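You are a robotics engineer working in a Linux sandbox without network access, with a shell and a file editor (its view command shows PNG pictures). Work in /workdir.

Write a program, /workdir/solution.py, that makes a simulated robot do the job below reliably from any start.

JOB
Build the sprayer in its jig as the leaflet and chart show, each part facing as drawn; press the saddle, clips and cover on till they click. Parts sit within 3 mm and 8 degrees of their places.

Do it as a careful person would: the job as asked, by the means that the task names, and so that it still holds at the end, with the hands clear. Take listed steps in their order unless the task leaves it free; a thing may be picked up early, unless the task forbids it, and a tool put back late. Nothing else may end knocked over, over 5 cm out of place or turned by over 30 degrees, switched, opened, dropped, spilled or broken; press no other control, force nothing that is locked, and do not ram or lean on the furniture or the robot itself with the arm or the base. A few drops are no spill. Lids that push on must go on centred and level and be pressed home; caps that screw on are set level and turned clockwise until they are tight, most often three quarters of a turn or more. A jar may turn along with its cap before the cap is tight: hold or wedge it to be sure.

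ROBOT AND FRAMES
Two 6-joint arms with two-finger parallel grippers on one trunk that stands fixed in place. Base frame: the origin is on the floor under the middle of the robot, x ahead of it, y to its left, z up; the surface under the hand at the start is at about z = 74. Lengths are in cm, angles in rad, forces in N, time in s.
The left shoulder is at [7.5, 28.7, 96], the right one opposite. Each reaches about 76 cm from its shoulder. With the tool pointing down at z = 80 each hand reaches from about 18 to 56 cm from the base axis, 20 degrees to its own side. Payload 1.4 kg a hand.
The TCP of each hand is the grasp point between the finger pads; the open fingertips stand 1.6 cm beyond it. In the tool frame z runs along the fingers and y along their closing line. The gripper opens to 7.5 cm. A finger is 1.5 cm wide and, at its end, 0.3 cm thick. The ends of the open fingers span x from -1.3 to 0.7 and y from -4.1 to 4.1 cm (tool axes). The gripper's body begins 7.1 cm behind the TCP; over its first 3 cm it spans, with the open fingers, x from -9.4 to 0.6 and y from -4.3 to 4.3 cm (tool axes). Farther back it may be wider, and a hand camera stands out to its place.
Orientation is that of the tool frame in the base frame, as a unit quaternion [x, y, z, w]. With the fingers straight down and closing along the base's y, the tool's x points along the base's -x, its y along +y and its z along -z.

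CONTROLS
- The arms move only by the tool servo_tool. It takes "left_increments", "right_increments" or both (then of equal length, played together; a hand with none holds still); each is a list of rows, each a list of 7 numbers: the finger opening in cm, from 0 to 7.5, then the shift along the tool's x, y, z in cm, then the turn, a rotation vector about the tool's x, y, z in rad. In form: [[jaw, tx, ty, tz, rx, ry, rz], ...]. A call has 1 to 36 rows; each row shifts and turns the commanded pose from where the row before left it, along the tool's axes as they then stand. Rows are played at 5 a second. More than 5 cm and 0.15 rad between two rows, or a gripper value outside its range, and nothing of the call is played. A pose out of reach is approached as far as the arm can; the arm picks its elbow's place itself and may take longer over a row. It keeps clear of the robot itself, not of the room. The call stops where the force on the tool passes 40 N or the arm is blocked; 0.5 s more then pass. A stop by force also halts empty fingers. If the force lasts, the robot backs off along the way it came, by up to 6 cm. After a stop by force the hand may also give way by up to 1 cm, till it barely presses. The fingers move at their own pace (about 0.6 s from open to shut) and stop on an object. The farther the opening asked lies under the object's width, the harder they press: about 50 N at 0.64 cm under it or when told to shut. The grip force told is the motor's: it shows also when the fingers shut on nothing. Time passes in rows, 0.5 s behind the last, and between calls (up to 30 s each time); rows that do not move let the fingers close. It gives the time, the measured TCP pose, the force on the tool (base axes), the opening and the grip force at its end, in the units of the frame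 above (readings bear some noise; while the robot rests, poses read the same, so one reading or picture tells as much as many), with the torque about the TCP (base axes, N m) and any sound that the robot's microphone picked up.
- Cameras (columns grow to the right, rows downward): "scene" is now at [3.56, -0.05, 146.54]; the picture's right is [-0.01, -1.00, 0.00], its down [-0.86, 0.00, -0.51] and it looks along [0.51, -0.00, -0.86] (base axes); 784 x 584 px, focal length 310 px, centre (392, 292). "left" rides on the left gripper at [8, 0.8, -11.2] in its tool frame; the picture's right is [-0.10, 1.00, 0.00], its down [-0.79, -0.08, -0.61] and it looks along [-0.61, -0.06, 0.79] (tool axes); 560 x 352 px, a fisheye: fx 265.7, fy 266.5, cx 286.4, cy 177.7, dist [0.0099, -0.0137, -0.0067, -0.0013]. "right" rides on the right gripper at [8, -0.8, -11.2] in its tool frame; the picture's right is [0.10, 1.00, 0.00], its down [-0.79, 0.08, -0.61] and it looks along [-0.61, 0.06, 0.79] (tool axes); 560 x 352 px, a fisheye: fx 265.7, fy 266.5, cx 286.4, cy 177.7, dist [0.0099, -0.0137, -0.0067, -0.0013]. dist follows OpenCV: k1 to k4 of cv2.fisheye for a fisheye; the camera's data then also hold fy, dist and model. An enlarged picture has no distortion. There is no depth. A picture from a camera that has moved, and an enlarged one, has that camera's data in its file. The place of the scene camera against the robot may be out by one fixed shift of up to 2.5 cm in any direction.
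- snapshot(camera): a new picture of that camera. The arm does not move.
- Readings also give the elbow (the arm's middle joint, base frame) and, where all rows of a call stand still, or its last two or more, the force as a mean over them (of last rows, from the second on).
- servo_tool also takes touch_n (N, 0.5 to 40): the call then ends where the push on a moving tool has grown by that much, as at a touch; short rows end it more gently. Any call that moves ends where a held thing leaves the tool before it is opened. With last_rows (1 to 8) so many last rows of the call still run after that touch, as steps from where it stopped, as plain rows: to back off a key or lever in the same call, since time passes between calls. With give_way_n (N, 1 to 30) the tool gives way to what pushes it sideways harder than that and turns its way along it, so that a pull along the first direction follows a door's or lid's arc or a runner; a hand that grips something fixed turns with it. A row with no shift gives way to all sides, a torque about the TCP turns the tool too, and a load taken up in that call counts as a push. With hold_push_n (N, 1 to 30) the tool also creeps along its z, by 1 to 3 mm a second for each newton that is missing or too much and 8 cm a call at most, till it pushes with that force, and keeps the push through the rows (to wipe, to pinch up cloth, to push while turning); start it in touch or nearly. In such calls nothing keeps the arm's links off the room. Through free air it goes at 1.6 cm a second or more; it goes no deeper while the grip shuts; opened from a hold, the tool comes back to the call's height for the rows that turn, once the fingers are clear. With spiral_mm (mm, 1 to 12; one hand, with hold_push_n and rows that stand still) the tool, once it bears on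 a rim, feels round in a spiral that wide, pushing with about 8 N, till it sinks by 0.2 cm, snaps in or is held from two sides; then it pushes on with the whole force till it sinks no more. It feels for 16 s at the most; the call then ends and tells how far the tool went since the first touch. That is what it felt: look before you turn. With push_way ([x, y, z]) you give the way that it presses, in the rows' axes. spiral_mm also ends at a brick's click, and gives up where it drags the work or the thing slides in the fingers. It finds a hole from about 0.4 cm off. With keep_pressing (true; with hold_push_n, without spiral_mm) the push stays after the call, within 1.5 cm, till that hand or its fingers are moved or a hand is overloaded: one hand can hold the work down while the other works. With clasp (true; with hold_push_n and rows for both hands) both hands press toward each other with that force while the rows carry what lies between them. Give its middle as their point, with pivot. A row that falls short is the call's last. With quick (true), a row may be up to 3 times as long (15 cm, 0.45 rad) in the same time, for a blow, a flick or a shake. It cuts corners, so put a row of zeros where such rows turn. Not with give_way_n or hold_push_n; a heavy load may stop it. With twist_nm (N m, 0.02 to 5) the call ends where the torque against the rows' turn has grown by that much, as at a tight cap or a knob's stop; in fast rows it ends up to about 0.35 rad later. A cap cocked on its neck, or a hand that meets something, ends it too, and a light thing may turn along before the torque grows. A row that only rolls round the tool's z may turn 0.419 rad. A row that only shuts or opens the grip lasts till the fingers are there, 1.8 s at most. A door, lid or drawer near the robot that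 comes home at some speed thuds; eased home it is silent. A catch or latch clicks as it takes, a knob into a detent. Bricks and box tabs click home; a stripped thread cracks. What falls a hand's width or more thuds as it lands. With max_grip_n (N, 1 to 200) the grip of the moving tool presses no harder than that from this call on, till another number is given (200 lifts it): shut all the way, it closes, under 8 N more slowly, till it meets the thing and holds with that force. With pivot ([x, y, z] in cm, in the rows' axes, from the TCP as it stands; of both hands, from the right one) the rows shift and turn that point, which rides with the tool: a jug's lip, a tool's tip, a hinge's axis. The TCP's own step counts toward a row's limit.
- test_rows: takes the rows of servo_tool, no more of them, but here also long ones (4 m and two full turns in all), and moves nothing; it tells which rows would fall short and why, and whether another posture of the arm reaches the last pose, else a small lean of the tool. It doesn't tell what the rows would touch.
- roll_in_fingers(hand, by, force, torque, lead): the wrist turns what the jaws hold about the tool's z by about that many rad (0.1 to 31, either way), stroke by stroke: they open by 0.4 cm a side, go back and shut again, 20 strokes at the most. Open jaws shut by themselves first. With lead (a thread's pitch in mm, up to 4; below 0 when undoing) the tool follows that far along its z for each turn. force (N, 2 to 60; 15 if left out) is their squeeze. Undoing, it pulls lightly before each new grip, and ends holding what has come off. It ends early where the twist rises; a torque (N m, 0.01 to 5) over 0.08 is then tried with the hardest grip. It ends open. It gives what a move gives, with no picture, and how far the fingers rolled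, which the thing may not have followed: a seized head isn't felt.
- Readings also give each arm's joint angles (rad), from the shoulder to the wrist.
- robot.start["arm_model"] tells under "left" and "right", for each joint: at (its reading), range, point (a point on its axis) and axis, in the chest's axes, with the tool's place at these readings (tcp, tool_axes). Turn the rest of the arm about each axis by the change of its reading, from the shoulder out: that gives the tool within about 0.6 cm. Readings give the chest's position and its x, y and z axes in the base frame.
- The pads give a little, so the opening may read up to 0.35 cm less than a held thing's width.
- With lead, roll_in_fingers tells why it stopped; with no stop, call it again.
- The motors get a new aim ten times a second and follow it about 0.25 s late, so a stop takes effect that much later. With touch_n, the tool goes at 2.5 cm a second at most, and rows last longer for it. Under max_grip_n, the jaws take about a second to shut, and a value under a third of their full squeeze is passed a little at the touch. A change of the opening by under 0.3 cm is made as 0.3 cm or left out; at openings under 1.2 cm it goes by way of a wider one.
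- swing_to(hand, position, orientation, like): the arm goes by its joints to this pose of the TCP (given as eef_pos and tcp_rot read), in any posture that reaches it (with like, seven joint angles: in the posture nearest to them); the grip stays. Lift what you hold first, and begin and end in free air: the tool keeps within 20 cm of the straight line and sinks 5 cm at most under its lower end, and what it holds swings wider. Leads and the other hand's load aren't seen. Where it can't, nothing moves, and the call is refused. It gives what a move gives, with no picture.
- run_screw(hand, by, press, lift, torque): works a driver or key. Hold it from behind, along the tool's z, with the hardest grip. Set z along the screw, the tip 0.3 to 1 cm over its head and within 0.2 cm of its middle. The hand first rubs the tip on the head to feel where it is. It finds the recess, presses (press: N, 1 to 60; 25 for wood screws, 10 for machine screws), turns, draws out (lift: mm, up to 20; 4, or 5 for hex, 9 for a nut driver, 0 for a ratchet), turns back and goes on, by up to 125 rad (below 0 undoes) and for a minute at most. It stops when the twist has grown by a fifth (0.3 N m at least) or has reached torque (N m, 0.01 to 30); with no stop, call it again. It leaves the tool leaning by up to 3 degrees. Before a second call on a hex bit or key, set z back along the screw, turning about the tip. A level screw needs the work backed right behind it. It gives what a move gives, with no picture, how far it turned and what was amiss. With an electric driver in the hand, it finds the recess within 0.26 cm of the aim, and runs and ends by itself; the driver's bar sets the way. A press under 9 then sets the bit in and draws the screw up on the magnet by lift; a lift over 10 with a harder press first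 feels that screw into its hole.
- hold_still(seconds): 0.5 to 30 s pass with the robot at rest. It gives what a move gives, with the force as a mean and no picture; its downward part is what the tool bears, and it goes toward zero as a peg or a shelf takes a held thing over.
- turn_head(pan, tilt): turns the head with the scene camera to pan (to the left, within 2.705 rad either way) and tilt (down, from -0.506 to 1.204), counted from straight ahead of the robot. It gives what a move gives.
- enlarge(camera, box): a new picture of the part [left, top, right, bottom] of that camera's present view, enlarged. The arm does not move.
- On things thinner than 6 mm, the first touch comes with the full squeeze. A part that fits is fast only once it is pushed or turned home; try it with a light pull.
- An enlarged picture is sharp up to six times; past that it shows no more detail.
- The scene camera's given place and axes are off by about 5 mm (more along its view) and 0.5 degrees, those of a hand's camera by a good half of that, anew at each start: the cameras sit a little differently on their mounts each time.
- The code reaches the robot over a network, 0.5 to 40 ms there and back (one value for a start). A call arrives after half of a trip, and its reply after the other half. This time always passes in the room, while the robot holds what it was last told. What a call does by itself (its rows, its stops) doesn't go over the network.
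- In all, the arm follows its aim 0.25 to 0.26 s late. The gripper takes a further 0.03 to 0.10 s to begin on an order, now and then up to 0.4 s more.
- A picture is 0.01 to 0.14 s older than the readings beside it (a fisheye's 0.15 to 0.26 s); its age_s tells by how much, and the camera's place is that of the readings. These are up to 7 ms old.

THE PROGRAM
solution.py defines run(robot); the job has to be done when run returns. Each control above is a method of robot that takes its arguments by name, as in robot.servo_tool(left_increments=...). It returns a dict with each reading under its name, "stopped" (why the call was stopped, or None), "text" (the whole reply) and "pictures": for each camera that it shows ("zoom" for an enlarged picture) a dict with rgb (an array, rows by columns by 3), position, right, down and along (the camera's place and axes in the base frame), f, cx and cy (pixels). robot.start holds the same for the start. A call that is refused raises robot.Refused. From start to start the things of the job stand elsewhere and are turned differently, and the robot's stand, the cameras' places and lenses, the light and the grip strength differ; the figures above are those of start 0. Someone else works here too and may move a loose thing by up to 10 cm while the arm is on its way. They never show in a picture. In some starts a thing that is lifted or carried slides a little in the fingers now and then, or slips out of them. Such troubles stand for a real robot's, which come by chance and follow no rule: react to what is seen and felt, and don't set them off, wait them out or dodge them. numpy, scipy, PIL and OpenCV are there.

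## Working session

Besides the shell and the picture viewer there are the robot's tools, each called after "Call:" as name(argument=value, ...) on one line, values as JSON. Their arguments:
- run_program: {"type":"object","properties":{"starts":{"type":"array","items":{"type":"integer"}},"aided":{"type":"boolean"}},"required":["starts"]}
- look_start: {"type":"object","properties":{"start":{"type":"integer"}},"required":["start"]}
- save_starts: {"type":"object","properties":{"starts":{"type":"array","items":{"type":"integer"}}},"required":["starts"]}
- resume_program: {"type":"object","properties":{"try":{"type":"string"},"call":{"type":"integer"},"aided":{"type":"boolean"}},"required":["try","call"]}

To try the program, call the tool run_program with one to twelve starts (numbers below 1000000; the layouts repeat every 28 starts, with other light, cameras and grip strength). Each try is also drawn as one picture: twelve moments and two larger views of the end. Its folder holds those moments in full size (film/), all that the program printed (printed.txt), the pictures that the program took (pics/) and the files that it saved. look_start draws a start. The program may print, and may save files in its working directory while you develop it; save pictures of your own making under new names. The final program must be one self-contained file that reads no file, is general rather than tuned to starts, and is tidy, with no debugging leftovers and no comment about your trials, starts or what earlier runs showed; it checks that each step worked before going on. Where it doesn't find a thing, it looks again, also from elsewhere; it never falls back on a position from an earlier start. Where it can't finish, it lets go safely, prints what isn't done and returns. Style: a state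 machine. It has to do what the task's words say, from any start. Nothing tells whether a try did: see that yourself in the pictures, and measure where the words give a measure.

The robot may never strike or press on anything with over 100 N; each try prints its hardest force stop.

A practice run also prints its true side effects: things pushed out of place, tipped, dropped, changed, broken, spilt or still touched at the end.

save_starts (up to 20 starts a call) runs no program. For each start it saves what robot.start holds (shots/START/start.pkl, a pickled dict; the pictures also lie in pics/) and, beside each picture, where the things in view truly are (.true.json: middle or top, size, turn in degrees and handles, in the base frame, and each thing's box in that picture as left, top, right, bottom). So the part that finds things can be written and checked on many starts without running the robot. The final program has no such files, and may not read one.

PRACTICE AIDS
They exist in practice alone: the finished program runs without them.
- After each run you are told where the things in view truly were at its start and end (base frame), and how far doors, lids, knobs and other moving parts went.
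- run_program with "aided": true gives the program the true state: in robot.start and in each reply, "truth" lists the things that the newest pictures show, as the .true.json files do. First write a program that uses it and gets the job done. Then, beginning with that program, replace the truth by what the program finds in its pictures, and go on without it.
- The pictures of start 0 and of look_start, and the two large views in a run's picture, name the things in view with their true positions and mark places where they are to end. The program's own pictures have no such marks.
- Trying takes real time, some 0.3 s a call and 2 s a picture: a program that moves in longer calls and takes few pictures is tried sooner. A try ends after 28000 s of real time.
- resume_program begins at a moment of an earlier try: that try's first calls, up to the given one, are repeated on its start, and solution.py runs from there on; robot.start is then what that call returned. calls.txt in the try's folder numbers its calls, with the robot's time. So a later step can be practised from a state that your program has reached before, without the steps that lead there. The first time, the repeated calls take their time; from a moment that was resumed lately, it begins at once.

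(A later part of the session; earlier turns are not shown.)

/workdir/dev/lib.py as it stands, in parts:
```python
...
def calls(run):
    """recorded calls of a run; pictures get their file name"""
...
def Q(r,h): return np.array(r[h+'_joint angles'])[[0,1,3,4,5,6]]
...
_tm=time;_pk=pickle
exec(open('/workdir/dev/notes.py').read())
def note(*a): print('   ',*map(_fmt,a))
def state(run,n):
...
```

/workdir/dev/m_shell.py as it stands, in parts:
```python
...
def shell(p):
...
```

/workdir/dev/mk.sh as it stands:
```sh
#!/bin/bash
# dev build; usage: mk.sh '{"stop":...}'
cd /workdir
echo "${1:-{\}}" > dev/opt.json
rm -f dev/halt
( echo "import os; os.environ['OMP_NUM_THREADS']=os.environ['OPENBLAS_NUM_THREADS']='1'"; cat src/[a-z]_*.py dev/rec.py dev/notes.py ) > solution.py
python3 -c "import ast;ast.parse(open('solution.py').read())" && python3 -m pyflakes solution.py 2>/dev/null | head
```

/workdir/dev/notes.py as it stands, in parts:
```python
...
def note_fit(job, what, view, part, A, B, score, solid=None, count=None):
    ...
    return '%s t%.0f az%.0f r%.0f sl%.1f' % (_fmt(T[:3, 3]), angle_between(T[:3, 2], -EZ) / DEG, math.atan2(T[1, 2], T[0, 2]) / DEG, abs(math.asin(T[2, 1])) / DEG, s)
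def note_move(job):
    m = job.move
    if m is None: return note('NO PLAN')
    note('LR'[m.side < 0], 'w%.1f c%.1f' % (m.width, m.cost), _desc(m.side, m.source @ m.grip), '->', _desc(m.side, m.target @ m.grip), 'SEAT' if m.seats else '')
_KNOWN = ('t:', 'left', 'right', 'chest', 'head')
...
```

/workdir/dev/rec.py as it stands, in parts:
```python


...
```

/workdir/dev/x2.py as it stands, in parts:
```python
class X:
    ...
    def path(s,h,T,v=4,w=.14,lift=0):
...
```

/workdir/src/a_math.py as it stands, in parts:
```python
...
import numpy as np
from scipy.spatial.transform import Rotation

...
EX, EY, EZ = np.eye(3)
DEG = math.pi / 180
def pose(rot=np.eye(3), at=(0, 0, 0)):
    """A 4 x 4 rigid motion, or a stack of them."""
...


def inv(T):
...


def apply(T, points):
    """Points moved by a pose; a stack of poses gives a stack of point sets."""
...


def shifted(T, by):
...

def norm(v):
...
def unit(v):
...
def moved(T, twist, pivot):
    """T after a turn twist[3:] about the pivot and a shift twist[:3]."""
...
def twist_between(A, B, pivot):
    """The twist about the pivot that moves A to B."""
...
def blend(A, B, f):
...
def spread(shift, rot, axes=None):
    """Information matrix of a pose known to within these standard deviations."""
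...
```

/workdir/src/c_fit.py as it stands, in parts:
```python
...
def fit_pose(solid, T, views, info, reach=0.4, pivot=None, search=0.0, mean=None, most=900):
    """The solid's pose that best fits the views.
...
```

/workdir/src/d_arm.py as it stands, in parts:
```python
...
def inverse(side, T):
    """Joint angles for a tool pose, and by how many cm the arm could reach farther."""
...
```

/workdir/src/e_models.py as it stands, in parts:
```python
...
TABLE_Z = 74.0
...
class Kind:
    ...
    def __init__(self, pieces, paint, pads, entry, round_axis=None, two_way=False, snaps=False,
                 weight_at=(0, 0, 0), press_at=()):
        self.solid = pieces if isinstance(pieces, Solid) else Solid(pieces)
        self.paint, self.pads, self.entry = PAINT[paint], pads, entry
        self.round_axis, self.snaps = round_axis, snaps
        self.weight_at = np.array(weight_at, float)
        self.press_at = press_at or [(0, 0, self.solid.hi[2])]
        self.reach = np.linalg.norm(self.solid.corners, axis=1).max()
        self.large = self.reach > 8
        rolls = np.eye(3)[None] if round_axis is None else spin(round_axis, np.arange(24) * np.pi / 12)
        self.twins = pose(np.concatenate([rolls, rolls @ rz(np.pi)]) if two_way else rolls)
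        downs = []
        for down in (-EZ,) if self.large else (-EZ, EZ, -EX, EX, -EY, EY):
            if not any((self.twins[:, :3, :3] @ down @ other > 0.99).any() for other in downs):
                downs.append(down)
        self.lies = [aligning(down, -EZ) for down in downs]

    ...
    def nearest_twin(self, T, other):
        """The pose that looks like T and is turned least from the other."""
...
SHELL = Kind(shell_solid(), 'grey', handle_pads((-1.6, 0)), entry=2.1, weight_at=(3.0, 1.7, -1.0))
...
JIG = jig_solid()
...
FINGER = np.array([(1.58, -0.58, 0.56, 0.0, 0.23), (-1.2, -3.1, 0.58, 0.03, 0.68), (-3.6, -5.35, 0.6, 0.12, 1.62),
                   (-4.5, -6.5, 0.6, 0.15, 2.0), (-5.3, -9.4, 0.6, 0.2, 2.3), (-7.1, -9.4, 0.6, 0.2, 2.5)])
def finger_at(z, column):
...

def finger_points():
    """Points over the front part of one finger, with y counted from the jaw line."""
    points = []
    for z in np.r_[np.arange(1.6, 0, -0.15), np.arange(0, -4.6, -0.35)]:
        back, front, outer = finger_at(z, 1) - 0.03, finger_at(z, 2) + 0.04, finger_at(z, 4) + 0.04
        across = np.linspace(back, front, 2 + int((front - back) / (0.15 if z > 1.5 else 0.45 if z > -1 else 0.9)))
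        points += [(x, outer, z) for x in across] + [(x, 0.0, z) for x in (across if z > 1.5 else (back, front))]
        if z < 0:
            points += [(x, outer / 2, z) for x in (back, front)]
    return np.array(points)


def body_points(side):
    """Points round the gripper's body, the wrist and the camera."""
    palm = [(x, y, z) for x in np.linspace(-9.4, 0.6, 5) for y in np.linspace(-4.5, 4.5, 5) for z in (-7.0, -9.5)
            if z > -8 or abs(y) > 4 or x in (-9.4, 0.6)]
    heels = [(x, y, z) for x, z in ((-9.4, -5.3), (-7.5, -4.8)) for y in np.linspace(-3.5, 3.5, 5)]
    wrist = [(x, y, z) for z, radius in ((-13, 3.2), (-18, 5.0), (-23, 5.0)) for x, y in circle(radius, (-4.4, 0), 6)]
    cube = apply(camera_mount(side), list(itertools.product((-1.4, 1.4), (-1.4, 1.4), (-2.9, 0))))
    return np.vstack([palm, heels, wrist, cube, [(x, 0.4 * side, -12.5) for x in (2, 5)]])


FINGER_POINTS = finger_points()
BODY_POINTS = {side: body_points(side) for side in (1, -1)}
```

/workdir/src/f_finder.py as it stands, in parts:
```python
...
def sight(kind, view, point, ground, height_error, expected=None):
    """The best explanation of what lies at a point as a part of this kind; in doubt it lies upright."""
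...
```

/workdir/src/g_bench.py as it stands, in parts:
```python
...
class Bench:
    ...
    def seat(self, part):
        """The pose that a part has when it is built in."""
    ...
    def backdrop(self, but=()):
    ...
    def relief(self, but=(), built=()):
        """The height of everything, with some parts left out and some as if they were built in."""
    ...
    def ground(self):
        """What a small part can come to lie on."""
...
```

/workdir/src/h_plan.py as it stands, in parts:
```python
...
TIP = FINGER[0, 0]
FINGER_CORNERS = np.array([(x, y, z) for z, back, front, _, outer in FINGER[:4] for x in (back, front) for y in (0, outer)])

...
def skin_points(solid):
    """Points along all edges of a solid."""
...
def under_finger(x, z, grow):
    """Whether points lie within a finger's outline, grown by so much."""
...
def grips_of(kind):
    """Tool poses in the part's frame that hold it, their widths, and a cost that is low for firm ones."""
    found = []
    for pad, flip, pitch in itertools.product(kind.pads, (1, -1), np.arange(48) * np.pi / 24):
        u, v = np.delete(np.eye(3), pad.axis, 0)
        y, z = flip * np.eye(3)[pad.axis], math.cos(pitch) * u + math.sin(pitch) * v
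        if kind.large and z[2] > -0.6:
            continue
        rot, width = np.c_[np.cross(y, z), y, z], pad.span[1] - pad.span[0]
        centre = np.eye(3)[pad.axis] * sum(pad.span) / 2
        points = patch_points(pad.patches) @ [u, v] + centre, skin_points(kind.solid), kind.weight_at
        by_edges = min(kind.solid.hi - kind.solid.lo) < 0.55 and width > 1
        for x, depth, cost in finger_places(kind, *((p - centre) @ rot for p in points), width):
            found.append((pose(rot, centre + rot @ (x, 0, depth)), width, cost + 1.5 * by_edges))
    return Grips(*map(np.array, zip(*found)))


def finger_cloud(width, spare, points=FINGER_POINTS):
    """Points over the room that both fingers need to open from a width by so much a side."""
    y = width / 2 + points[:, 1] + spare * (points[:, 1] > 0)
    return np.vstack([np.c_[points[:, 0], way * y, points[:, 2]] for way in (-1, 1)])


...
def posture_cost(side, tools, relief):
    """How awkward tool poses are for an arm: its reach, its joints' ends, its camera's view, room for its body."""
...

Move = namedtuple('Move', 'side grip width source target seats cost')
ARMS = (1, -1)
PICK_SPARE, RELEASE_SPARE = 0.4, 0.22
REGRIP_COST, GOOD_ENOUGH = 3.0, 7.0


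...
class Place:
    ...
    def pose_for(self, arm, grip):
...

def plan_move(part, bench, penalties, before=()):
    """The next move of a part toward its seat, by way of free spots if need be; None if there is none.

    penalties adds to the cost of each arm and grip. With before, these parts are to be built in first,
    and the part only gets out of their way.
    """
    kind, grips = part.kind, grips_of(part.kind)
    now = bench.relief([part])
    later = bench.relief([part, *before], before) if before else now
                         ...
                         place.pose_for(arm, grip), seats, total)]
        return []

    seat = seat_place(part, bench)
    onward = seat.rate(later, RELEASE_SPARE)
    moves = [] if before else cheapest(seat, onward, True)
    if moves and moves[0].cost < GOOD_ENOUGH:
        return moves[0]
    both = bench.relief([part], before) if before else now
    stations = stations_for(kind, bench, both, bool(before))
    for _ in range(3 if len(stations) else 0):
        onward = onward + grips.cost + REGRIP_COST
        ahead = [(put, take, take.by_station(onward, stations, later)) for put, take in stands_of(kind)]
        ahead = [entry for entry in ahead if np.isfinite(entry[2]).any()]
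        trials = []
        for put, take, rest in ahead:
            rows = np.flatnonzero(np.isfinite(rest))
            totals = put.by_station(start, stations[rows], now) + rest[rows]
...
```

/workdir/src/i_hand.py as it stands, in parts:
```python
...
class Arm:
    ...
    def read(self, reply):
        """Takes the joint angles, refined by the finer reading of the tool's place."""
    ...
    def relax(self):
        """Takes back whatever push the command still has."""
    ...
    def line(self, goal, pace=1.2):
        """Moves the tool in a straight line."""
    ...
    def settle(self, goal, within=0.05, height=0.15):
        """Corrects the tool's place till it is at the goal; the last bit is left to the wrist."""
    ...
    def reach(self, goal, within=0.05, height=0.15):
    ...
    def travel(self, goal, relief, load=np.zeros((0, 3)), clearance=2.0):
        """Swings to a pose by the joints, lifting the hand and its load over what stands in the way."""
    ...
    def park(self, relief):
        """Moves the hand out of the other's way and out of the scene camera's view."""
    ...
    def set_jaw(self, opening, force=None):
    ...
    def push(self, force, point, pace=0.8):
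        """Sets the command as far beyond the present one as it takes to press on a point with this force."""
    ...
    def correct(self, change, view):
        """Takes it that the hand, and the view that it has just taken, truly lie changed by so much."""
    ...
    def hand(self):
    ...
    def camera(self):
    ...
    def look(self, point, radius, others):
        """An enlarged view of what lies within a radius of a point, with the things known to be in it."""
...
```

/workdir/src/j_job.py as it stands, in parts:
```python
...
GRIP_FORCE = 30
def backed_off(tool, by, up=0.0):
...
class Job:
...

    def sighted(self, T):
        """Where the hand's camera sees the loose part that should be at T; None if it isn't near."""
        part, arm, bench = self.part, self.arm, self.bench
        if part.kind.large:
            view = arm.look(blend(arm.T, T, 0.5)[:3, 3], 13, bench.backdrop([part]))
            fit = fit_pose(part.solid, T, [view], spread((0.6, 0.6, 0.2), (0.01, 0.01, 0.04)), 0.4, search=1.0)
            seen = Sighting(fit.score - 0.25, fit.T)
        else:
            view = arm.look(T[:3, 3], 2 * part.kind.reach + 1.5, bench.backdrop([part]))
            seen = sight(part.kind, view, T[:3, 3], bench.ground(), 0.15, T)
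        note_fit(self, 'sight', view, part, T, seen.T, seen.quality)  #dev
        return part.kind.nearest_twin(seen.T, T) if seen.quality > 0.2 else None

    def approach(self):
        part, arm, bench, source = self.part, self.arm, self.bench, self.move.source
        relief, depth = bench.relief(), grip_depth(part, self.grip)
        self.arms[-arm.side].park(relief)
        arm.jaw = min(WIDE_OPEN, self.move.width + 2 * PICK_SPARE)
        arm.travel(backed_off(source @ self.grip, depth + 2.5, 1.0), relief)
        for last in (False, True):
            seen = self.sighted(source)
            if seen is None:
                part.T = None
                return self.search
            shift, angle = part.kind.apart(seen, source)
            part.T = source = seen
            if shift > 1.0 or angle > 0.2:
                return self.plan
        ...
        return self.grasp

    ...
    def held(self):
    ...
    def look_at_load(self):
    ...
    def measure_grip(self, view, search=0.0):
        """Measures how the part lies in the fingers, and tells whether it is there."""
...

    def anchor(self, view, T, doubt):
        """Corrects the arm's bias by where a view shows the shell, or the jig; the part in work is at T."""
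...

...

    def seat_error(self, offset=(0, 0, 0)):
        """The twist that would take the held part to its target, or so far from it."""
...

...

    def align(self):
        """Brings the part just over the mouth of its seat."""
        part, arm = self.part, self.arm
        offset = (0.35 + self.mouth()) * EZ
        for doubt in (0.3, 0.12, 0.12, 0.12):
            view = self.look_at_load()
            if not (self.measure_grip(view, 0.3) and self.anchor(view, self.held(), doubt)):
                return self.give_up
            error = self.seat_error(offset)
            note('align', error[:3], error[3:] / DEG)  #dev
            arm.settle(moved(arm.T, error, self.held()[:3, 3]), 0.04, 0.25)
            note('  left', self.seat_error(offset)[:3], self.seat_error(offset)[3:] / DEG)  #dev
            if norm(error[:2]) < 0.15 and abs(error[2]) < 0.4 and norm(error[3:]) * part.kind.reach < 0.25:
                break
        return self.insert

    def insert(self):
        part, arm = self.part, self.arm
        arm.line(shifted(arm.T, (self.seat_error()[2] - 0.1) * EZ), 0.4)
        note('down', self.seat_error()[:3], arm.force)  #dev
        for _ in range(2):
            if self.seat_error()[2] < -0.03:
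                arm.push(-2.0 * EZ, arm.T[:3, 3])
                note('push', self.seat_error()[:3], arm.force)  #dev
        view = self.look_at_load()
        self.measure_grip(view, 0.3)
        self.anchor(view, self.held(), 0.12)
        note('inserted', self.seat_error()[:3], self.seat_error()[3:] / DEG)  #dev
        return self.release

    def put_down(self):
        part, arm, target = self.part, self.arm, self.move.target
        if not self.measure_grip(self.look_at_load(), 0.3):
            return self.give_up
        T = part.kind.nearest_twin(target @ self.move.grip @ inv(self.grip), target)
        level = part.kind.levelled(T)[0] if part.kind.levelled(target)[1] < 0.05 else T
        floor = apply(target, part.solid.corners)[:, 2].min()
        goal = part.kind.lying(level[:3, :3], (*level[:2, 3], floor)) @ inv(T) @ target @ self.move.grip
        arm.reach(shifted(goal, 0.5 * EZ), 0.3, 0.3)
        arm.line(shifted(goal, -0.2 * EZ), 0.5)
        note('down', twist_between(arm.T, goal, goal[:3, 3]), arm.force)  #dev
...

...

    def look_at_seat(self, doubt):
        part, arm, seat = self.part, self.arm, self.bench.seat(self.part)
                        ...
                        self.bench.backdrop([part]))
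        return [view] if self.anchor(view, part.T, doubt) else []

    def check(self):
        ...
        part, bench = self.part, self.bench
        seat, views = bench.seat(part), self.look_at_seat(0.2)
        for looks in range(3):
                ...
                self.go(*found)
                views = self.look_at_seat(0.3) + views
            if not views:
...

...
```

```bash
cd /workdir; cat > dev/ed.py <<'E'
def sub(f,a,b,n=1):
    f='/workdir/'+(f if '/' in f else 'src/'+[x for x in __import__('os').listdir('/workdir/src') if x.startswith(f+'_')][0])
    s=open(f).read(); assert s.count(a)>=1,(f,a); assert n==0 or s.count(a)==1,('many',f,a); open(f,'w').write(s.replace(a,b))
def between(f,a,b,new):
    f='/workdir/'+(f if '/' in f else 'src/'+[x for x in __import__('os').listdir('/workdir/src') if x.startswith(f+'_')][0])
    s=open(f).read(); i=s.index(a); j=s.index(b,i) if b else len(s); open(f,'w').write(s[:i]+new+s[j:])
E
cd dev; python3 - <<'E'
from ed import *
between('e','def finger_points():','def body_points','''def finger_points():
    """Points over the front part of one finger: x, y from the jaw line, z, and y as a share of its thickness."""
    points = []
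    for z in np.r_[np.arange(1.6, 0, -0.15), np.arange(0, -4.6, -0.35)]:
        back, front, outer = finger_at(z, 1) - 0.03, finger_at(z, 2) + 0.04, finger_at(z, 4) + 0.04
        across = np.linspace(back, front, 2 + int((front - back) / (0.15 if z > 1.5 else 0.45 if z > -1 else 0.9)))
        points += [(x, outer, z, 1) for x in across]
        points += [(x, share * outer, z, share) for x in (across if z > 1.5 else (back, front))
                   for share in ((0, 0.25, 0.5, 0.75) if z > 1.5 else (0, 0.35, 0.7) if z > 0 else (0, 0.5))]
    return np.array(points)


''')
sub('h',"FINGER_CORNERS = np.array([(x, y, z) for z, back, front, _, outer in FINGER[:4] for x in (back, front) for y in (0, outer)])",
"""FINGER_CORNERS = np.array([(x, share * outer, z, share) for z, back, front, _, outer in FINGER[:4]
                           for x in (back, front) for share in (0, 1)])""")
sub('h',"spare * (points[:, 1] > 0)","spare * points[:, 3]")
sub('h',"cost + 1.5 * by_edges","cost + 4.0 * by_edges")
sub('h',"by_edges = min(kind.solid.hi - kind.solid.lo) < 0.55 and width > 1","by_edges = kind.thin and width > 1")
sub('e',"        self.large = self.reach > 8\n","        self.large, self.thin = self.reach > 8, min(self.solid.hi - self.solid.lo) < 0.55\n")
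sub('h',"Move = namedtuple('Move', 'side grip width source target seats cost')","Move = namedtuple('Move', 'side grip width source target seats cost then', defaults=[None])")
sub('h','''def plan_move(part''','''def distinct_grips(grips, costs, count):
    """The numbers of the cheapest grips, no two alike."""
    rows = np.argsort(costs)[:np.isfinite(costs).sum()]
    looks = np.rint(np.c_[grips.T[rows, :3, 1], grips.T[rows, :3, 2] * 5, grips.T[rows, :3, 3] / 0.45])
    return rows[np.sort(np.unique(looks, axis=0, return_index=True)[1])[:count]]


def in_hand(points, width, margin):
    """Whether any of each set of points, in a tool's frame, is within a margin of its fingers as they open."""
    x, y, z = np.moveaxis(points, -1, 0)
    aside = np.abs(y) - width / 2
    return (under_finger(x, z, margin) & (aside > -margin) & (aside < finger_at(z, 4) + 1.0 + margin)).any(-1)


def handover_poses():
    """Poses in the air before the jig, turned every way, in which a part may change hands."""
    rots = Rotation.random(1500, 0).as_matrix()
    return np.concatenate([pose(rots, (x, 0, TABLE_Z + z)) for x, z in ((38, 11), (44, 14))])


def plan_handover(kind, start, onward, relief):
    """Cost, giving arm, both grips and the part's pose for the best way to pass it from hand to hand."""
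    grips, poses, options = grips_of(kind), handover_poses(), []
    for giver, side in enumerate(ARMS):
        costs = start[giver], onward[1 - giver] + grips.cost
        first, second = (a.ravel() for a in np.meshgrid(*(distinct_grips(grips, c, 130) for c in costs)))
        totals, between = costs[0][first] + costs[1][second], inv(grips.T[first]) @ grips.T[second]
        outline = FINGER_POINTS[FINGER_POINTS[:, 3] == 0][::2]
        for one, other, T in ((first, second, between), (second, first, inv(between))):
            for width in np.unique(grips.width[other]):
                rows = np.flatnonzero((grips.width[other] == width) & np.isfinite(totals))
                points = apply(T[rows], finger_cloud(width, 0, outline))
                for margin, cost in ((0.3, np.inf), (0.55, 1.0), (0.8, 0.5)):
                    totals[rows] += np.where(in_hand(points, grips.width[one[rows], None], margin), cost, 0)
        hands = [np.vstack([BODY_POINTS[s], finger_cloud(1.0, 0, FINGER_CORNERS[8:])]) for s in (side, -side)]
        tried = []
        for k in np.argsort(totals)[:np.isfinite(totals).sum()]:
            axes = grips.T[[first[k], second[k]], :3, 1:3]
            if len(tried) > 24 or any(np.abs(axes - other).max() < 0.2 for other in tried):
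                continue
            if cdist(hands[0], apply(between[k], hands[1])).min() > 3.0:
                tried.append(axes)
                cost = np.full(len(poses), totals[k] + REGRIP_COST)
                for s, grip in ((side, grips.T[first[k]]), (-side, grips.T[second[k]])):
                    rows = np.flatnonzero(np.isfinite(cost))
                    tools = poses[rows] @ grip
                    wrists = apply(tools, np.array([(-4.4, 0, -16.6)]))[:, 0]
                    cost[rows] += np.where(s * wrists[:, 1] > 7, 0, np.inf)
                    for T in (tools, tools @ pose(at=-HANDOVER_ROOM * EZ)):
                        cost[rows] += 0.2 * posture_cost(s, T, relief)
                options.append((cost.min(), giver, first[k], second[k], poses[cost.argmin()]))
    return min(options, key=lambda option: option[0], default=[np.inf])


def plan_move(part''')
sub('h',"REGRIP_COST, GOOD_ENOUGH = 3.0, 7.0","REGRIP_COST, GOOD_ENOUGH = 3.0, 7.0\nHANDOVER_ROOM = 8.0")
sub('h',"""    both = bench.relief([part], before) if before else now
""","""    if kind.thin and not before:
        total, *way = plan_handover(kind, start, onward, now)
        if np.isfinite(total):
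            arm, first, second, T = way
            then = Move(ARMS[1 - arm], grips.T[second], grips.width[second], T, seat.pose_for(1 - arm, second), True, total)
            moves.append(Move(ARMS[arm], grips.T[first], grips.width[first], source.pose_for(arm, first), T, False, total, then))
    both = bench.relief([part], before) if before else now
""")
sub('a',"from scipy.spatial.transform","from scipy.spatial.distance import cdist\nfrom scipy.spatial.transform")
sub('dev/notes.py',"""    m = job.move
    if m is None: return note('NO PLAN')
""","""    m = m or job.move
    if m is None: return note('NO PLAN')
    if m.then: note_move(job, m.then)
""")
sub('dev/notes.py',"def note_move(job):","def note_move(job, m=None):")
E
python3 - <<'E'
from lib import *
j=state('015',246);b=j.bench;p=b.parts[6]
for dx in (0,6,11):
    b.jig=shifted(b.jig,EX*(0 if dx==0 else 5.5));b.shell.T=shifted(b.shell.T,EX*(0 if dx==0 else 5.5))
    b.walls=np.roll(b.walls,55,0) if dx else b.walls
    if dx: b.walls[:300]=74
    for q in b.parts[1:6]: q.T=b.seat(q)
    t=time.time();j.move=m=plan_move(p,b,0);print(time.time()-t);note_move(j)
    if m and m.then: print(m.grip[:3,2:].T,m.then.grip[:3,2:].T,m.target,inverse(m.side,m.target@m.grip),inverse(-m.side,m.target@m.then.grip),sep='\n')
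E
```

```text
1.0121080875396729
    R w3.4 c10.9 [36.08 28.78 77.99] t53 az89 r0 sl2.4 -> [56.11 -12.97 79.67] t52 az89 r0 sl4.6 SEAT
0.3030860424041748
    R w0.2 c12.5 [36.33 -2.14 86.42] t56 az51 r4 sl28.4 -> [59.00 -11.99 79.96] t52 az-2 r0 sl12.9 SEAT
    L w0.2 c12.5 [37.58 29.66 78.96] t30 az179 r0 sl6.2 -> [38.63 1.19 87.63] t27 az-118 r4 sl8.8 
[[-0.5   -0.    -0.866]
 [ 1.478  0.     2.56 ]]
[[ 0.793  0.    -0.609]
 [-2.627  0.     1.575]]
[[ 0.582 -0.808 -0.09  38.   ]
 [ 0.812  0.584 -0.003  0.   ]
 [ 0.055 -0.071  0.996 85.   ]
 [ 0.     0.     0.     1.   ]]
(array([0.458, 0.712, 1.427, 1.017, 1.098, 1.382]), np.float64(8.821302436802604))
(array([ 0.698,  0.177,  2.45 , -0.449,  1.407, -0.199]), np.float64(28.40555972158449))
0.2602105140686035
    R w0.2 c12.5 [36.33 -2.14 86.42] t56 az51 r4 sl28.4 -> [64.50 -11.99 79.96] t52 az-2 r0 sl7.9 SEAT
    L w0.2 c12.5 [37.58 29.66 78.96] t30 az179 r0 sl6.2 -> [38.63 1.19 87.63] t27 az-118 r4 sl8.8 
[[-0.5   -0.    -0.866]
 [ 1.478  0.     2.56 ]]
[[ 0.793  0.    -0.609]
 [-2.627  0.     1.575]]
[[ 0.582 -0.808 -0.09  38.   ]
 [ 0.812  0.584 -0.003  0.   ]
 [ 0.055 -0.071  0.996 85.   ]
 [ 0.     0.     0.     1.   ]]
(array([0.458, 0.712, 1.427, 1.017, 1.098, 1.382]), np.float64(8.821302436802604))
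(array([ 0.698,  0.177,  2.45 , -0.449,  1.407, -0.199]), np.float64(28.40555972158449))
```

```bash
cd /workdir/dev; python3 - <<'E'
from ed import *
sub('h',"cost + 4.0 * by_edges","cost + 7.0 * by_edges")
between('j',"    def sighted(self","    def approach",'''    def sighted(self, T, anew=True):
        """Where the hand's camera sees the loose part that should be at T; None if it isn't near.

        Anew, and where the view allows it, every way in which the part might lie there is considered.
        """
        part, arm, bench = self.part, self.arm, self.bench
        kind, others = part.kind, bench.backdrop([part])
        if kind.large:
            view = arm.look(blend(arm.T, T, 0.5)[:3, 3], 13, others)
        else:
            view = arm.look(T[:3, 3], 2 * kind.reach + 1.5, others)
        if anew and not kind.large and not kind.thin and view.T[2, 2] < -0.4:
            quality, seen = sight(kind, view, T[:3, 3], bench.ground(), 0.15, T)
        else:
            doubt = 0.6 if anew else 0.2
            tilt, yaw = (0.01, 0.04) if kind.large or kind.thin else (0.02, 0.1)
            fit = fit_pose(part.solid, T, [view], spread((doubt, doubt, doubt / 2.5), (tilt, tilt, yaw)), 0.35, search=1.6 * doubt)
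            quality, seen = fit.score - 0.2, fit.T
        note_fit(self, 'sight', view, part, T, seen, quality)  #dev
        return kind.nearest_twin(seen, T) if quality > 0.18 else None

''')
sub('j',"seen = self.sighted(source)","seen = self.sighted(source, not last)")
between('j',"    def anchor(self","    def seat_error",'''    def anchor(self, view, T, first):
        """Corrects the arm's bias by where a view shows the shell, or the jig; the part in work is at T."""
        bench, arm = self.bench, self.arm
        solid, base = (SHELL.solid, bench.shell.T) if bench.shell.built else (JIG, bench.jig)
        others, views, doubt = view.others, [view], 0.35 if first else 0.12
        if first and not self.part.kind.large:
            views.insert(0, arm.look(blend(T, base, 0.3)[:3, 3], 13, others[:-1]))
        for each in views:
            each.others = [thing for thing in others if thing[0] is not solid] + [(self.part.solid, T)]
        fit = fit_pose(solid, base, views, spread(doubt, doubt / 30), 0.25, arm.T[:3, 3], 1.5 * doubt)
        note_fit(self, 'base', views[0], None, base, fit.T, fit.score, solid, count=fit.count)  #dev
        view.others = others
        if fit.score > 0.3:
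            arm.correct(base @ inv(fit.T), view)
        return fit.score > 0.3

    def carry(self):
        part, arm, move = self.part, self.arm, self.move
        rise = 0.0 if move.then else part.kind.entry + 1.5 if move.seats else 1.5
        arm.travel(shifted(move.target, rise * EZ) @ self.grip, self.bench.relief([part]),
                   apply(inv(self.grip), skin_points(part.solid)[::3]))
        return self.hand_over if move.then else self.align if move.seats else self.put_down

    def hand_over(self):
        """The other hand comes in from its side, takes the part, and the first one withdraws."""
        part, giver, move, bench = self.part, self.arm, self.move.then, self.bench
        if not self.measure_grip(self.look_at_load(), 0.3):
            return self.give_up
        taker, T, relief = self.arms[move.side], self.held(), bench.relief([part])
        taker.jaw = move.width + 1.6
        taker.travel(shifted(backed_off(T @ move.grip, HANDOVER_ROOM), 8 * taker.side * EY), relief)
        for room, doubt in ((5.0, 0.4), (2.0, 0.15)):
            taker.reach(backed_off(T @ move.grip, room), 0.3, 0.4)
            view = taker.look(T[:3, 3], part.kind.reach + 3, bench.backdrop([part]) + [giver.hand()])
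            fit = fit_pose(part.solid, T, [view], spread(doubt, doubt / 15), 0.3, search=3 * doubt)
            note_fit(self, 'offer', view, part, T, fit.T, fit.score, count=fit.count)  #dev
            taker.correct(T @ inv(fit.T), view)
        taker.reach(T @ move.grip, 0.08, 0.12)
        grip = inv(T) @ taker.T
        taker.set_jaw(0, GRIP_FORCE)
        note('gap', taker.gap, move.width, 'F', taker.force, twist_between(T @ move.grip, taker.T, T[:3, 3]))  #dev
        giver.set_jaw(self.move.width + 1.2)
        self.arm, self.move, self.grip = taker, move, grip
        giver.line(backed_off(giver.T, HANDOVER_ROOM))
        giver.line(shifted(giver.T, 8 * giver.side * EY), 3.0)
        giver.park(relief)
        return self.carry if self.measure_grip(self.look_at_load(), 0.6) else self.give_up

''')
between('j',"    def align(self","    def put_down",'''    def align(self):
        """Brings the part just over the mouth of its seat."""
        part, arm = self.part, self.arm
        offset = (0.35 + self.mouth()) * EZ
        for looks in range(4):
            view = self.look_at_load()
            if not (self.measure_grip(view, 0.3) and self.anchor(view, self.held(), not looks)):
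                return self.give_up
            error = self.seat_error(offset)
            note('align', error[:3], error[3:] / DEG)  #dev
            arm.settle(moved(arm.T, error, self.held()[:3, 3]), 0.04, 0.25)
            note('  left', self.seat_error(offset)[:3], self.seat_error(offset)[3:] / DEG)  #dev
            if norm(error[:2]) < 0.15 and abs(error[2]) < 0.4 and norm(error[3:]) * part.kind.reach < 0.25:
                break
        return self.insert

    def lower(self):
        """Lowers the part to its target with a light push, and tells how far above it the part stays."""
        arm = self.arm
        arm.line(shifted(arm.T, (self.seat_error()[2] - 0.1) * EZ), 0.4)
        note('down', self.seat_error()[:3], arm.force)  #dev
        for _ in range(2):
            if self.seat_error()[2] < -0.03:
                arm.push(-1.5 * EZ, arm.T[:3, 3])
                note('push', self.seat_error()[:3], arm.force)  #dev
        view = self.look_at_load()
        self.measure_grip(view, 0.3)
        self.anchor(view, self.held(), False)
        note('inserted', self.seat_error()[:3], self.seat_error()[3:] / DEG)  #dev
        return -self.seat_error()[2]

    def insert(self):
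        """Puts the part in; where it catches, it is tried a little aside, mostly along the camera's sight."""
        arm, mouth = self.arm, self.mouth()
        sight_line = (self.held() - arm.camera())[:3, 3]
        ahead = np.eye(3)[np.abs(sight_line[:2] @ self.move.target[:2, :2] @ np.eye(2)).argmax()] if 0 else unit(sight_line * (1, 1, 0))
        for along, across in ((0, 0), (0.25, 0), (-0.25, 0), (0, 0.17), (0, -0.17), (0.5, 0), (-0.5, 0)):
            if along or across:
                arm.relax()
                offset = along * ahead + across * np.cross(EZ, ahead) + (0.35 + mouth) * EZ
                arm.line(shifted(arm.T, 0.4 * EZ), 0.6)
                arm.settle(moved(arm.T, self.seat_error(offset), self.held()[:3, 3]), 0.04, 0.25)
            if self.lower() < max(0.25, mouth - 0.3):
                break
        return self.release

''')
sub('j',"""        ahead = np.eye(3)[np.abs(sight_line[:2] @ self.move.target[:2, :2] @ np.eye(2)).argmax()] if 0 else unit(sight_line * (1, 1, 0))
""","""        ahead = unit(sight_line * (1, 1, 0))
""")
sub('j',"def look_at_seat(self, doubt):","def look_at_seat(self):")
sub('j',"self.anchor(view, part.T, doubt)","self.anchor(view, part.T, True)")
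sub('j',"self.look_at_seat(0.2)","self.look_at_seat()")
sub('j',"self.look_at_seat(0.3)","self.look_at_seat()",0)
E
cd ..; dev/mk.sh '{"resume":["015_start0",234],"state":"choose"}'
```

```text
(no output)
```

Call:
resume_program(try="015_start0", call=234, aided=true)

```text
start 0: the program ran to its end; ended at 425 s after 42 calls; force stops 0; side effects: none; picture: runs/016_start0/film.png
truly, at the start (base frame, cm): lower shell middle [58.9, 27.9, 75.8], turned -93.0 degrees; pump motor middle [39.7, 12.3, 75.3], turned 53.0 degrees; water pump middle [33.3, 13.5, 75.7], turned -171.0 degrees; inline filter middle [36.4, 18.2, 75.7], turned -15.0 degrees; inlet valve middle [34.3, 42.0, 75.6], turned -11.0 degrees; lamp board middle [35.7, 30.0, 76.4], turned -90.0 degrees; brass jet middle [35.4, 5.6, 74.8], turned -95.0 degrees; battery cell middle [34.0, 0.0, 74.9], turned -122.0 degrees; control board middle [38.4, -33.2, 76.1], turned -84.0 degrees; charging board middle [41.6, -39.1, 76.1], turned -84.0 degrees; trigger switch middle [57.8, -20.0, 75.1], turned -51.0 degrees; motor saddle middle [42.4, 43.7, 74.6], turned -127.0 degrees; cell clip middle [35.8, -19.1, 74.6], turned 64.0 degrees; cell clip middle [33.2, -10.8, 74.6], turned 110.0 degrees; vented cover middle [56.7, -34.3, 75.3], turned -92.0 degrees; kitting board middle [38.3, 27.5, 75.0], turned -90.0 degrees
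truly, at the end (base frame, cm): lower shell middle [50.8, -3.0, 77.3], turned -90.0 degrees; pump motor middle [56.8, 3.3, 78.0], turned -92.0 degrees; water pump middle [56.8, -1.2, 78.1], turned -90.0 degrees; inline filter middle [56.8, -5.4, 78.0], turned -90.0 degrees; inlet valve middle [56.0, -9.1, 78.2], turned -90.0 degrees; lamp board middle [35.7, 30.0, 76.4], turned -90.0 degrees; brass jet middle [56.7, -12.7, 78.0], turned -75.0 degrees; battery cell middle [34.0, 0.0, 74.9], turned -122.0 degrees; control board middle [38.4, -33.2, 76.1], turned -84.0 degrees; charging board middle [41.6, -39.1, 76.1], turned -84.0 degrees; trigger switch middle [57.8, -20.0, 75.1], turned -51.0 degrees; motor saddle middle [42.4, 43.7, 74.6], turned -127.0 degrees; cell clip middle [35.8, -19.1, 74.6], turned 64.0 degrees; cell clip middle [33.2, -10.8, 74.6], turned 110.0 degrees; vented cover middle [56.7, -34.3, 75.3], turned -92.0 degrees; kitting board middle [38.3, 27.5, 75.0], turned -90.0 degrees
Not done: lamp board, trigger switch, battery cell, charging board, control board, far cell clip, near cell clip, motor saddle, vented cover
calls 276 sim 425.1 real 92
```

```bash
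cd /workdir; cat runs/016_start0/log.txt | cut -c1-150; python3 - <<'E'
import sys;sys.path.insert(0,'/workdir/dev')
from lib import *
for r in ('015_start0','016_start0'):
  for n,k,x,t in calls(r):
    for y in x.get('truth') or []:
        if 'jet' in y['name']: print(r,x.get('t'),{a:b for a,b in y.items() if a in('centre','yaw','tilt')})
E
```

```text
234 t=371 real=35 choose brass jet
234 t=371 real=35 plan lamp board
    NO PLAN
234 t=371 real=37 search lamp board
    survey: jig [50.43 -3.94] boards [1, -1] missing []
244 t=377 real=60 choose lamp board
244 t=377 real=60 plan lamp board
    R w0.2 c12.4 [36.43 -1.97 86.71] t56 az51 r4 sl28.1 -> [53.72 -11.99 79.94] t52 az-2 r0 sl17.7 SEAT
    L w0.2 c12.4 [38.39 29.64 78.96] t30 az179 r0 sl5.4 -> [39.10 1.84 87.67] t27 az-118 r4 sl8.6 
244 t=377 real=60 approach lamp board
    246 sight 0.54 [-0.63 -0.61 -0.01] [-0.40 0.40 0.10] 
    reach [2.28 -17.82 -11.80]
    259 sight 0.54 [0.023 -0.008 0.047] [-0.00 -0.10 0.10] 
    reach [-0.16 -17.09 -13.07]
271 t=418 real=86 grasp lamp board
    gap 0.00 0.16 F [1.10 0.60 -0.20]
    274 held 0.72 [0.03 -0.06 -0.13] [0.10 0.30 -0.20] n183
274 t=421 real=89 carry lamp board
275 t=425 real=91 hand_over lamp board
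    276 held 0.05 [0.13 -0.19 -0.15] [0.70 1.30 -0.90] n170
276 t=425 real=92 give_up lamp board
015_start0 327.1 {'centre': [35.4, 5.6, 74.8], 'yaw': -95.0, 'tilt': 0}
015_start0 331.9 {'centre': [35.4, 5.6, 74.8], 'yaw': -95.0, 'tilt': 0}
015_start0 None {'centre': [35.4, 5.6, 74.8], 'yaw': -95.0, 'tilt': 0}
015_start0 334.3 {'centre': [35.4, 5.6, 74.8], 'yaw': -95.0, 'tilt': 0}
015_start0 None {'centre': [35.4, 5.6, 74.8], 'yaw': -95.0, 'tilt': 0}
015_start0 336.5 {'centre': [35.4, 5.6, 74.8], 'yaw': -95.0, 'tilt': 0}
015_start0 337.4 {'centre': [35.4, 5.6, 74.8], 'yaw': -95.0, 'tilt': 0}
015_start0 338.4 {'centre': [35.4, 5.6, 74.8], 'yaw': -95.0, 'tilt': 0}
015_start0 339.4 {'centre': [35.4, 5.6, 74.8], 'yaw': -95.0, 'tilt': 0}
015_start0 340.3 {'centre': [35.4, 5.6, 74.8], 'yaw': -95.0, 'tilt': 0}
015_start0 341.2 {'centre': [35.4, 5.6, 74.8], 'yaw': -95.0, 'tilt': 0}
015_start0 342.8 {'centre': [35.4, 5.6, 74.8], 'yaw': -95.0, 'tilt': 3}
015_start0 344.6 {'centre': [35.5, 5.6, 76.8], 'yaw': -95.0, 'tilt': 2}
015_start0 None {'centre': [35.5, 5.6, 76.8], 'yaw': -95.0, 'tilt': 2}
015_start0 348.5 {'centre': [56.6, -12.8, 80.0], 'yaw': -91.0, 'tilt': 13}
015_start0 None {'centre': [56.6, -12.8, 80.0], 'yaw': -91.0, 'tilt': 13}
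015_start0 350.6 {'centre': [57.0, -12.7, 78.9], 'yaw': -91.0, 'tilt': 13}
015_start0 351.6 {'centre': [56.7, -12.8, 78.7], 'yaw': -91.0, 'tilt': 13}
015_start0 352.5 {'centre': [56.8, -12.8, 78.8], 'yaw': -91.0, 'tilt': 13}
015_start0 353.5 {'centre': [56.9, -12.7, 78.8], 'yaw': -91.0, 'tilt': 13}
015_start0 None {'centre': [56.9, -12.7, 78.8], 'yaw': -91.0, 'tilt': 13}
015_start0 354.8 {'centre': [56.7, -12.7, 78.7], 'yaw': -90.0, 'tilt': 13}
015_start0 355.8 {'centre': [57.0, -12.6, 78.6], 'yaw': -90.0, 'tilt': 13}
015_start0 356.7 {'centre': [56.9, -12.6, 78.6], 'yaw': -90.0, 'tilt': 13}
015_start0 357.7 {'centre': [56.8, -12.6, 78.6], 'yaw': -90.0, 'tilt': 13}
015_start0 358.6 {'centre': [56.8, -12.6, 78.6], 'yaw': -90.0, 'tilt': 13}
015_start0 360.6 {'centre': [56.8, -12.7, 78.6], 'yaw': -90.0, 'tilt': 13}
015_start0 362.4 {'centre': [56.8, -12.7, 78.6], 'yaw': -90.0, 'tilt': 13}
015_start0 364.1 {'centre': [56.8, -12.7, 78.5], 'yaw': -90.0, 'tilt': 13}
015_start0 None {'centre': [56.8, -12.7, 78.5], 'yaw': -90.0, 'tilt': 13}
015_start0 366.2 {'centre': [56.8, -12.7, 78.6], 'yaw': -90.0, 'tilt': 13}
015_start0 368.0 {'centre': [57.0, -12.7, 78.0], 'yaw': -87.0, 'tilt': 15}
015_start0 369.9 {'centre': [56.9, -12.7, 77.9], 'yaw': -88.0, 'tilt': 14}
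015_start0 371.7 {'centre': [56.9, -12.7, 77.9], 'yaw': -88.0, 'tilt': 14}
015_start0 None {'centre': [56.9, -12.7, 77.9], 'yaw': -88.0, 'tilt': 14}
015_start0 377.4 {'centre': [56.9, -12.7, 77.9], 'yaw': -88.0, 'tilt': 14}
015_start0 None {'centre': [56.9, -12.7, 77.9], 'yaw': -88.0, 'tilt': 14}
015_start0 None {'centre': [56.9, -12.7, 77.9], 'yaw': -88.0, 'tilt': 14}
015_start0 None {'centre': [56.9, -12.7, 77.9], 'yaw': -88.0, 'tilt': 14}
015_start0 None {'centre': [56.9, -12.7, 77.9], 'yaw': -88.0, 'tilt': 14}
015_start0 None {'centre': [56.9, -12.7, 77.9], 'yaw': -88.0, 'tilt': 14}
015_start0 None {'centre': [56.9, -12.7, 77.9], 'yaw': -88.0, 'tilt': 14}
015_start0 None {'centre': [56.9, -12.7, 77.9], 'yaw': -88.0, 'tilt': 14}
015_start0 None {'centre': [56.9, -12.7, 77.9], 'yaw': -88.0, 'tilt': 14}
015_start0 None {'centre': [56.9, -12.7, 77.9], 'yaw': -88.0, 'tilt': 14}
015_start0 396.6 {'centre': [56.9, -12.7, 77.9], 'yaw': -88.0, 'tilt': 14}
015_start0 None {'centre': [56.9, -12.7, 77.9], 'yaw': -88.0, 'tilt': 14}
015_start0 398.9 {'centre': [56.9, -12.7, 77.9], 'yaw': -88.0, 'tilt': 14}
015_start0 None {'centre': [56.9, -12.7, 77.9], 'yaw': -88.0, 'tilt': 14}
015_start0 406.7 {'centre': [56.9, -12.7, 77.9], 'yaw': -88.0, 'tilt': 14}
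015_start0 None {'centre': [56.9, -12.7, 77.9], 'yaw': -88.0, 'tilt': 14}
015_start0 None {'centre': [56.9, -12.7, 77.9], 'yaw': -88.0, 'tilt': 14}
015_start0 None {'centre': [56.9, -12.7, 77.9], 'yaw': -88.0, 'tilt': 14}
015_start0 None {'centre': [56.9, -12.7, 77.9], 'yaw': -88.0, 'tilt': 14}
015_start0 None {'centre': [56.9, -12.7, 77.9], 'yaw': -88.0, 'tilt': 14}
015_start0 None {'centre': [56.9, -12.7, 77.9], 'yaw': -88.0, 'tilt': 14}
015_start0 None {'centre': [56.9, -12.7, 77.9], 'yaw': -88.0, 'tilt': 14}
015_start0 None {'centre': [56.9, -12.7, 77.9], 'yaw': -88.0, 'tilt': 14}
015_start0 None {'centre': [56.9, -12.7, 77.9], 'yaw': -88.0, 'tilt': 14}
015_start0 425.8 {'centre': [56.9, -12.7, 77.9], 'yaw': -88.0, 'tilt': 14}
015_start0 None {'centre': [56.9, -12.7, 77.9], 'yaw': -88.0, 'tilt': 14}
015_start0 428.0 {'centre': [56.9, -12.7, 77.9], 'yaw': -88.0, 'tilt': 14}
015_start0 None {'centre': [56.9, -12.7, 77.9], 'yaw': -88.0, 'tilt': 14}
015_start0 435.8 {'centre': [56.9, -12.7, 77.9], 'yaw': -88.0, 'tilt': 14}
015_start0 None {'centre': [56.9, -12.7, 77.9], 'yaw': -88.0, 'tilt': 14}
015_start0 None {'centre': [56.9, -12.7, 77.9], 'yaw': -88.0, 'tilt': 14}
015_start0 None {'centre': [56.9, -12.7, 77.9], 'yaw': -88.0, 'tilt': 14}
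015_start0 None {'centre': [56.9, -12.7, 77.9], 'yaw': -88.0, 'tilt': 14}
015_start0 None {'centre': [56.9, -12.7, 77.9], 'yaw': -88.0, 'tilt': 14}
015_start0 None {'centre': [56.9, -12.7, 77.9], 'yaw': -88.0, 'tilt': 14}
015_start0 None {'centre': [56.9, -12.7, 77.9], 'yaw': -88.0, 'tilt': 14}
015_start0 None {'centre': [56.9, -12.7, 77.9], 'yaw': -88.0, 'tilt': 14}
015_start0 None {'centre': [56.9, -12.7, 77.9], 'yaw': -88.0, 'tilt': 14}
015_start0 454.8 {'centre': [56.9, -12.7, 77.9], 'yaw': -88.0, 'tilt': 14}
015_start0 None {'centre': [56.9, -12.7, 77.9], 'yaw': -88.0, 'tilt': 14}
015_start0 457.0 {'centre': [56.9, -12.7, 77.9], 'yaw': -88.0, 'tilt': 14}
015_start0 None {'centre': [56.9, -12.7, 77.9], 'yaw': -88.0, 'tilt': 14}
015_start0 464.7 {'centre': [56.9, -12.7, 77.9], 'yaw': -88.0, 'tilt': 14}
015_start0 None {'centre': [56.9, -12.7, 77.9], 'yaw': -88.0, 'tilt': 14}
015_start0 None {'centre': [56.9, -12.7, 77.9], 'yaw': -88.0, 'tilt': 14}
015_start0 None {'centre': [56.9, -12.7, 77.9], 'yaw': -88.0, 'tilt': 14}
015_start0 None {'centre': [56.9, -12.7, 77.9], 'yaw': -88.0, 'tilt': 14}
015_start0 None {'centre': [56.9, -12.7, 77.9], 'yaw': -88.0, 'tilt': 14}
015_start0 None {'centre': [56.9, -12.7, 77.9], 'yaw': -88.0, 'tilt': 14}
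015_start0 None {'centre': [56.9, -12.7, 77.9], 'yaw': -88.0, 'tilt': 14}
015_start0 None {'centre': [56.9, -12.7, 77.9], 'yaw': -88.0, 'tilt': 14}
015_start0 None {'centre': [56.9, -12.7, 77.9], 'yaw': -88.0, 'tilt': 14}
015_start0 483.6 {'centre': [56.9, -12.7, 77.9], 'yaw': -88.0, 'tilt': 14}
015_start0 None {'centre': [56.9, -12.7, 77.9], 'yaw': -88.0, 'tilt': 14}
015_start0 486.0 {'centre': [56.9, -12.7, 77.9], 'yaw': -88.0, 'tilt': 14}
015_start0 None {'centre': [56.9, -12.7, 77.9], 'yaw': -88.0, 'tilt': 14}
016_start0 371.4 {'centre': [56.7, -12.7, 78.0], 'yaw': -75.0, 'tilt': 30}
016_start0 376.9 {'centre': [56.7, -12.7, 78.0], 'yaw': -75.0, 'tilt': 30}
016_start0 None {'centre': [56.7, -12.7, 78.0], 'yaw': -75.0, 'tilt': 30}
016_start0 None {'centre': [56.7, -12.7, 78.0], 'yaw': -75.0, 'tilt': 30}
016_start0 None {'centre': [56.7, -12.7, 78.0], 'yaw': -75.0, 'tilt': 30}
016_start0 None {'centre': [56.7, -12.7, 78.0], 'yaw': -75.0, 'tilt': 30}
016_start0 None {'centre': [56.7, -12.7, 78.0], 'yaw': -75.0, 'tilt': 30}
016_start0 None {'centre': [56.7, -12.7, 78.0], 'yaw': -75.0, 'tilt': 30}
016_start0 None {'centre': [56.7, -12.7, 78.0], 'yaw': -75.0, 'tilt': 30}
016_start0 None {'centre': [56.7, -12.7, 78.0], 'yaw': -75.0, 'tilt': 30}
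016_start0 None {'centre': [56.7, -12.7, 78.0], 'yaw': -75.0, 'tilt': 30}
016_start0 391.3 {'centre': [56.7, -12.7, 78.0], 'yaw': -75.0, 'tilt': 30}
016_start0 None {'centre': [56.7, -12.7, 78.0], 'yaw': -75.0, 'tilt': 30}
016_start0 392.4 {'centre': [56.7, -12.7, 78.0], 'yaw': -75.0, 'tilt': 30}
016_start0 394.1 {'centre': [56.7, -12.7, 78.0], 'yaw': -75.0, 'tilt': 30}
016_start0 395.5 {'centre': [56.7, -12.7, 78.0], 'yaw': -75.0, 'tilt': 30}
016_start0 396.2 {'centre': [56.7, -12.7, 78.0], 'yaw': -75.0, 'tilt': 30}
016_start0 397.2 {'centre': [56.7, -12.7, 78.0], 'yaw': -75.0, 'tilt': 30}
016_start0 398.6 {'centre': [56.7, -12.7, 78.0], 'yaw': -75.0, 'tilt': 30}
016_start0 399.7 {'centre': [56.7, -12.7, 78.0], 'yaw': -75.0, 'tilt': 30}
016_start0 400.5 {'centre': [56.7, -12.7, 78.0], 'yaw': -75.0, 'tilt': 30}
016_start0 401.4 {'centre': [56.7, -12.7, 78.0], 'yaw': -75.0, 'tilt': 30}
016_start0 402.6 {'centre': [56.7, -12.7, 78.0], 'yaw': -75.0, 'tilt': 30}
016_start0 403.7 {'centre': [56.7, -12.7, 78.0], 'yaw': -75.0, 'tilt': 30}
016_start0 404.7 {'centre': [56.7, -12.7, 78.0], 'yaw': -75.0, 'tilt': 30}
016_start0 None {'centre': [56.7, -12.7, 78.0], 'yaw': -75.0, 'tilt': 30}
016_start0 405.9 {'centre': [56.7, -12.7, 78.0], 'yaw': -75.0, 'tilt': 30}
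016_start0 407.5 {'centre': [56.7, -12.7, 78.0], 'yaw': -75.0, 'tilt': 30}
016_start0 408.9 {'centre': [56.7, -12.7, 78.0], 'yaw': -75.0, 'tilt': 30}
016_start0 409.6 {'centre': [56.7, -12.7, 78.0], 'yaw': -75.0, 'tilt': 30}
016_start0 410.6 {'centre': [56.7, -12.7, 78.0], 'yaw': -75.0, 'tilt': 30}
016_start0 411.9 {'centre': [56.7, -12.7, 78.0], 'yaw': -75.0, 'tilt': 30}
016_start0 413.1 {'centre': [56.7, -12.7, 78.0], 'yaw': -75.0, 'tilt': 30}
016_start0 413.8 {'centre': [56.7, -12.7, 78.0], 'yaw': -75.0, 'tilt': 30}
016_start0 414.8 {'centre': [56.7, -12.7, 78.0], 'yaw': -75.0, 'tilt': 30}
016_start0 416.0 {'centre': [56.7, -12.7, 78.0], 'yaw': -75.0, 'tilt': 30}
016_start0 417.1 {'centre': [56.7, -12.7, 78.0], 'yaw': -75.0, 'tilt': 30}
016_start0 418.1 {'centre': [56.7, -12.7, 78.0], 'yaw': -75.0, 'tilt': 30}
016_start0 419.7 {'centre': [56.7, -12.7, 78.0], 'yaw': -75.0, 'tilt': 30}
016_start0 420.6 {'centre': [56.7, -12.7, 78.0], 'yaw': -75.0, 'tilt': 30}
016_start0 None {'centre': [56.7, -12.7, 78.0], 'yaw': -75.0, 'tilt': 30}
016_start0 425.1 {'centre': [56.7, -12.7, 78.0], 'yaw': -75.0, 'tilt': 30}
016_start0 None {'centre': [56.7, -12.7, 78.0], 'yaw': -75.0, 'tilt': 30}
```

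```bash
cd /workdir/dev; python3 - <<'E'
from lib import *
L=calls('016_start0');j=state('016',245)
m=j.move;g=m.source@m.grip;print(inverse(1,g),inverse(1,backed_off(g,4.5,1)),inverse(1,backed_off(g,2)))
for n,(nm,k,r,t) in enumerate(L):
    if nm=='servo_tool' and 10<n<17: print(n+234,len(k.get('left_increments',[])),r['stopped'],Q(r,'left'),r['left_eef_pos'],[l for l in r['text'].split('\n') if not l.startswith(('left_','right_','chest','head','t:','left_j'))])
E
```

```text
Traceback (most recent call last):
  File "<stdin>", line 3, in <module>
AttributeError: 'NoneType' object has no attribute 'source'
```

```bash
cd /workdir/dev; python3 - <<'E'
from lib import *
L=calls('016_start0');j=state('016',272)
m=j.move;g=m.source@m.grip;print(inverse(1,g),inverse(1,backed_off(g,4.5,1)),inverse(1,backed_off(g,2)))
for n,(nm,k,r,t) in enumerate(L):
    if nm=='servo_tool' and 10<n<15: print(n+234,len(k.get('left_increments',[])),r['stopped'],Q(r,'left'),r['left_eef_pos'],[l for l in r['text'].split('\n') if not l.startswith(('left_','right_','chest','head','t:','left_j'))])
E
```

```text
(array([ 0.015,  1.088,  1.161,  1.417,  1.576, -0.008]), np.float64(5.374379099610266)) (array([ 0.015,  1.12 ,  0.893,  1.653,  1.575, -0.007]), np.float64(2.7203467733024382)) (array([ 0.015,  1.101,  1.061,  1.504,  1.576, -0.008]), np.float64(4.285125754610185))
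245 13 None [-0.538  0.653  1.185  1.527  1.56  -0.55 ] [34.37, 49.38, 93.67] ['left hand out of reach, approached as far as the arm can: row 6 (row 6: joint 4 at its end (1 is at the shoulder); short by 3.8 cm and 0.07 rad)', "left joints allow a turn about the tool's z of: [1.396, -0.349]"]
247 36 None [-0.546  0.654  1.176  1.525  1.56  -0.557] [34.36, 49.76, 93.71] ['left hand out of reach, approached as far as the arm can: row 2 (row 2: joint 4 at its end (1 is at the shoulder); short by 0.7 cm and 0.017 rad)', "left joints allow a turn about the tool's z of: [1.396, -0.349]"]
248 6 None [-0.429  0.689  1.208  1.51   1.573 -0.435] [35.92, 45.81, 92.07] ["left joints allow a turn about the tool's z of: [1.571, -2.618]"]
```

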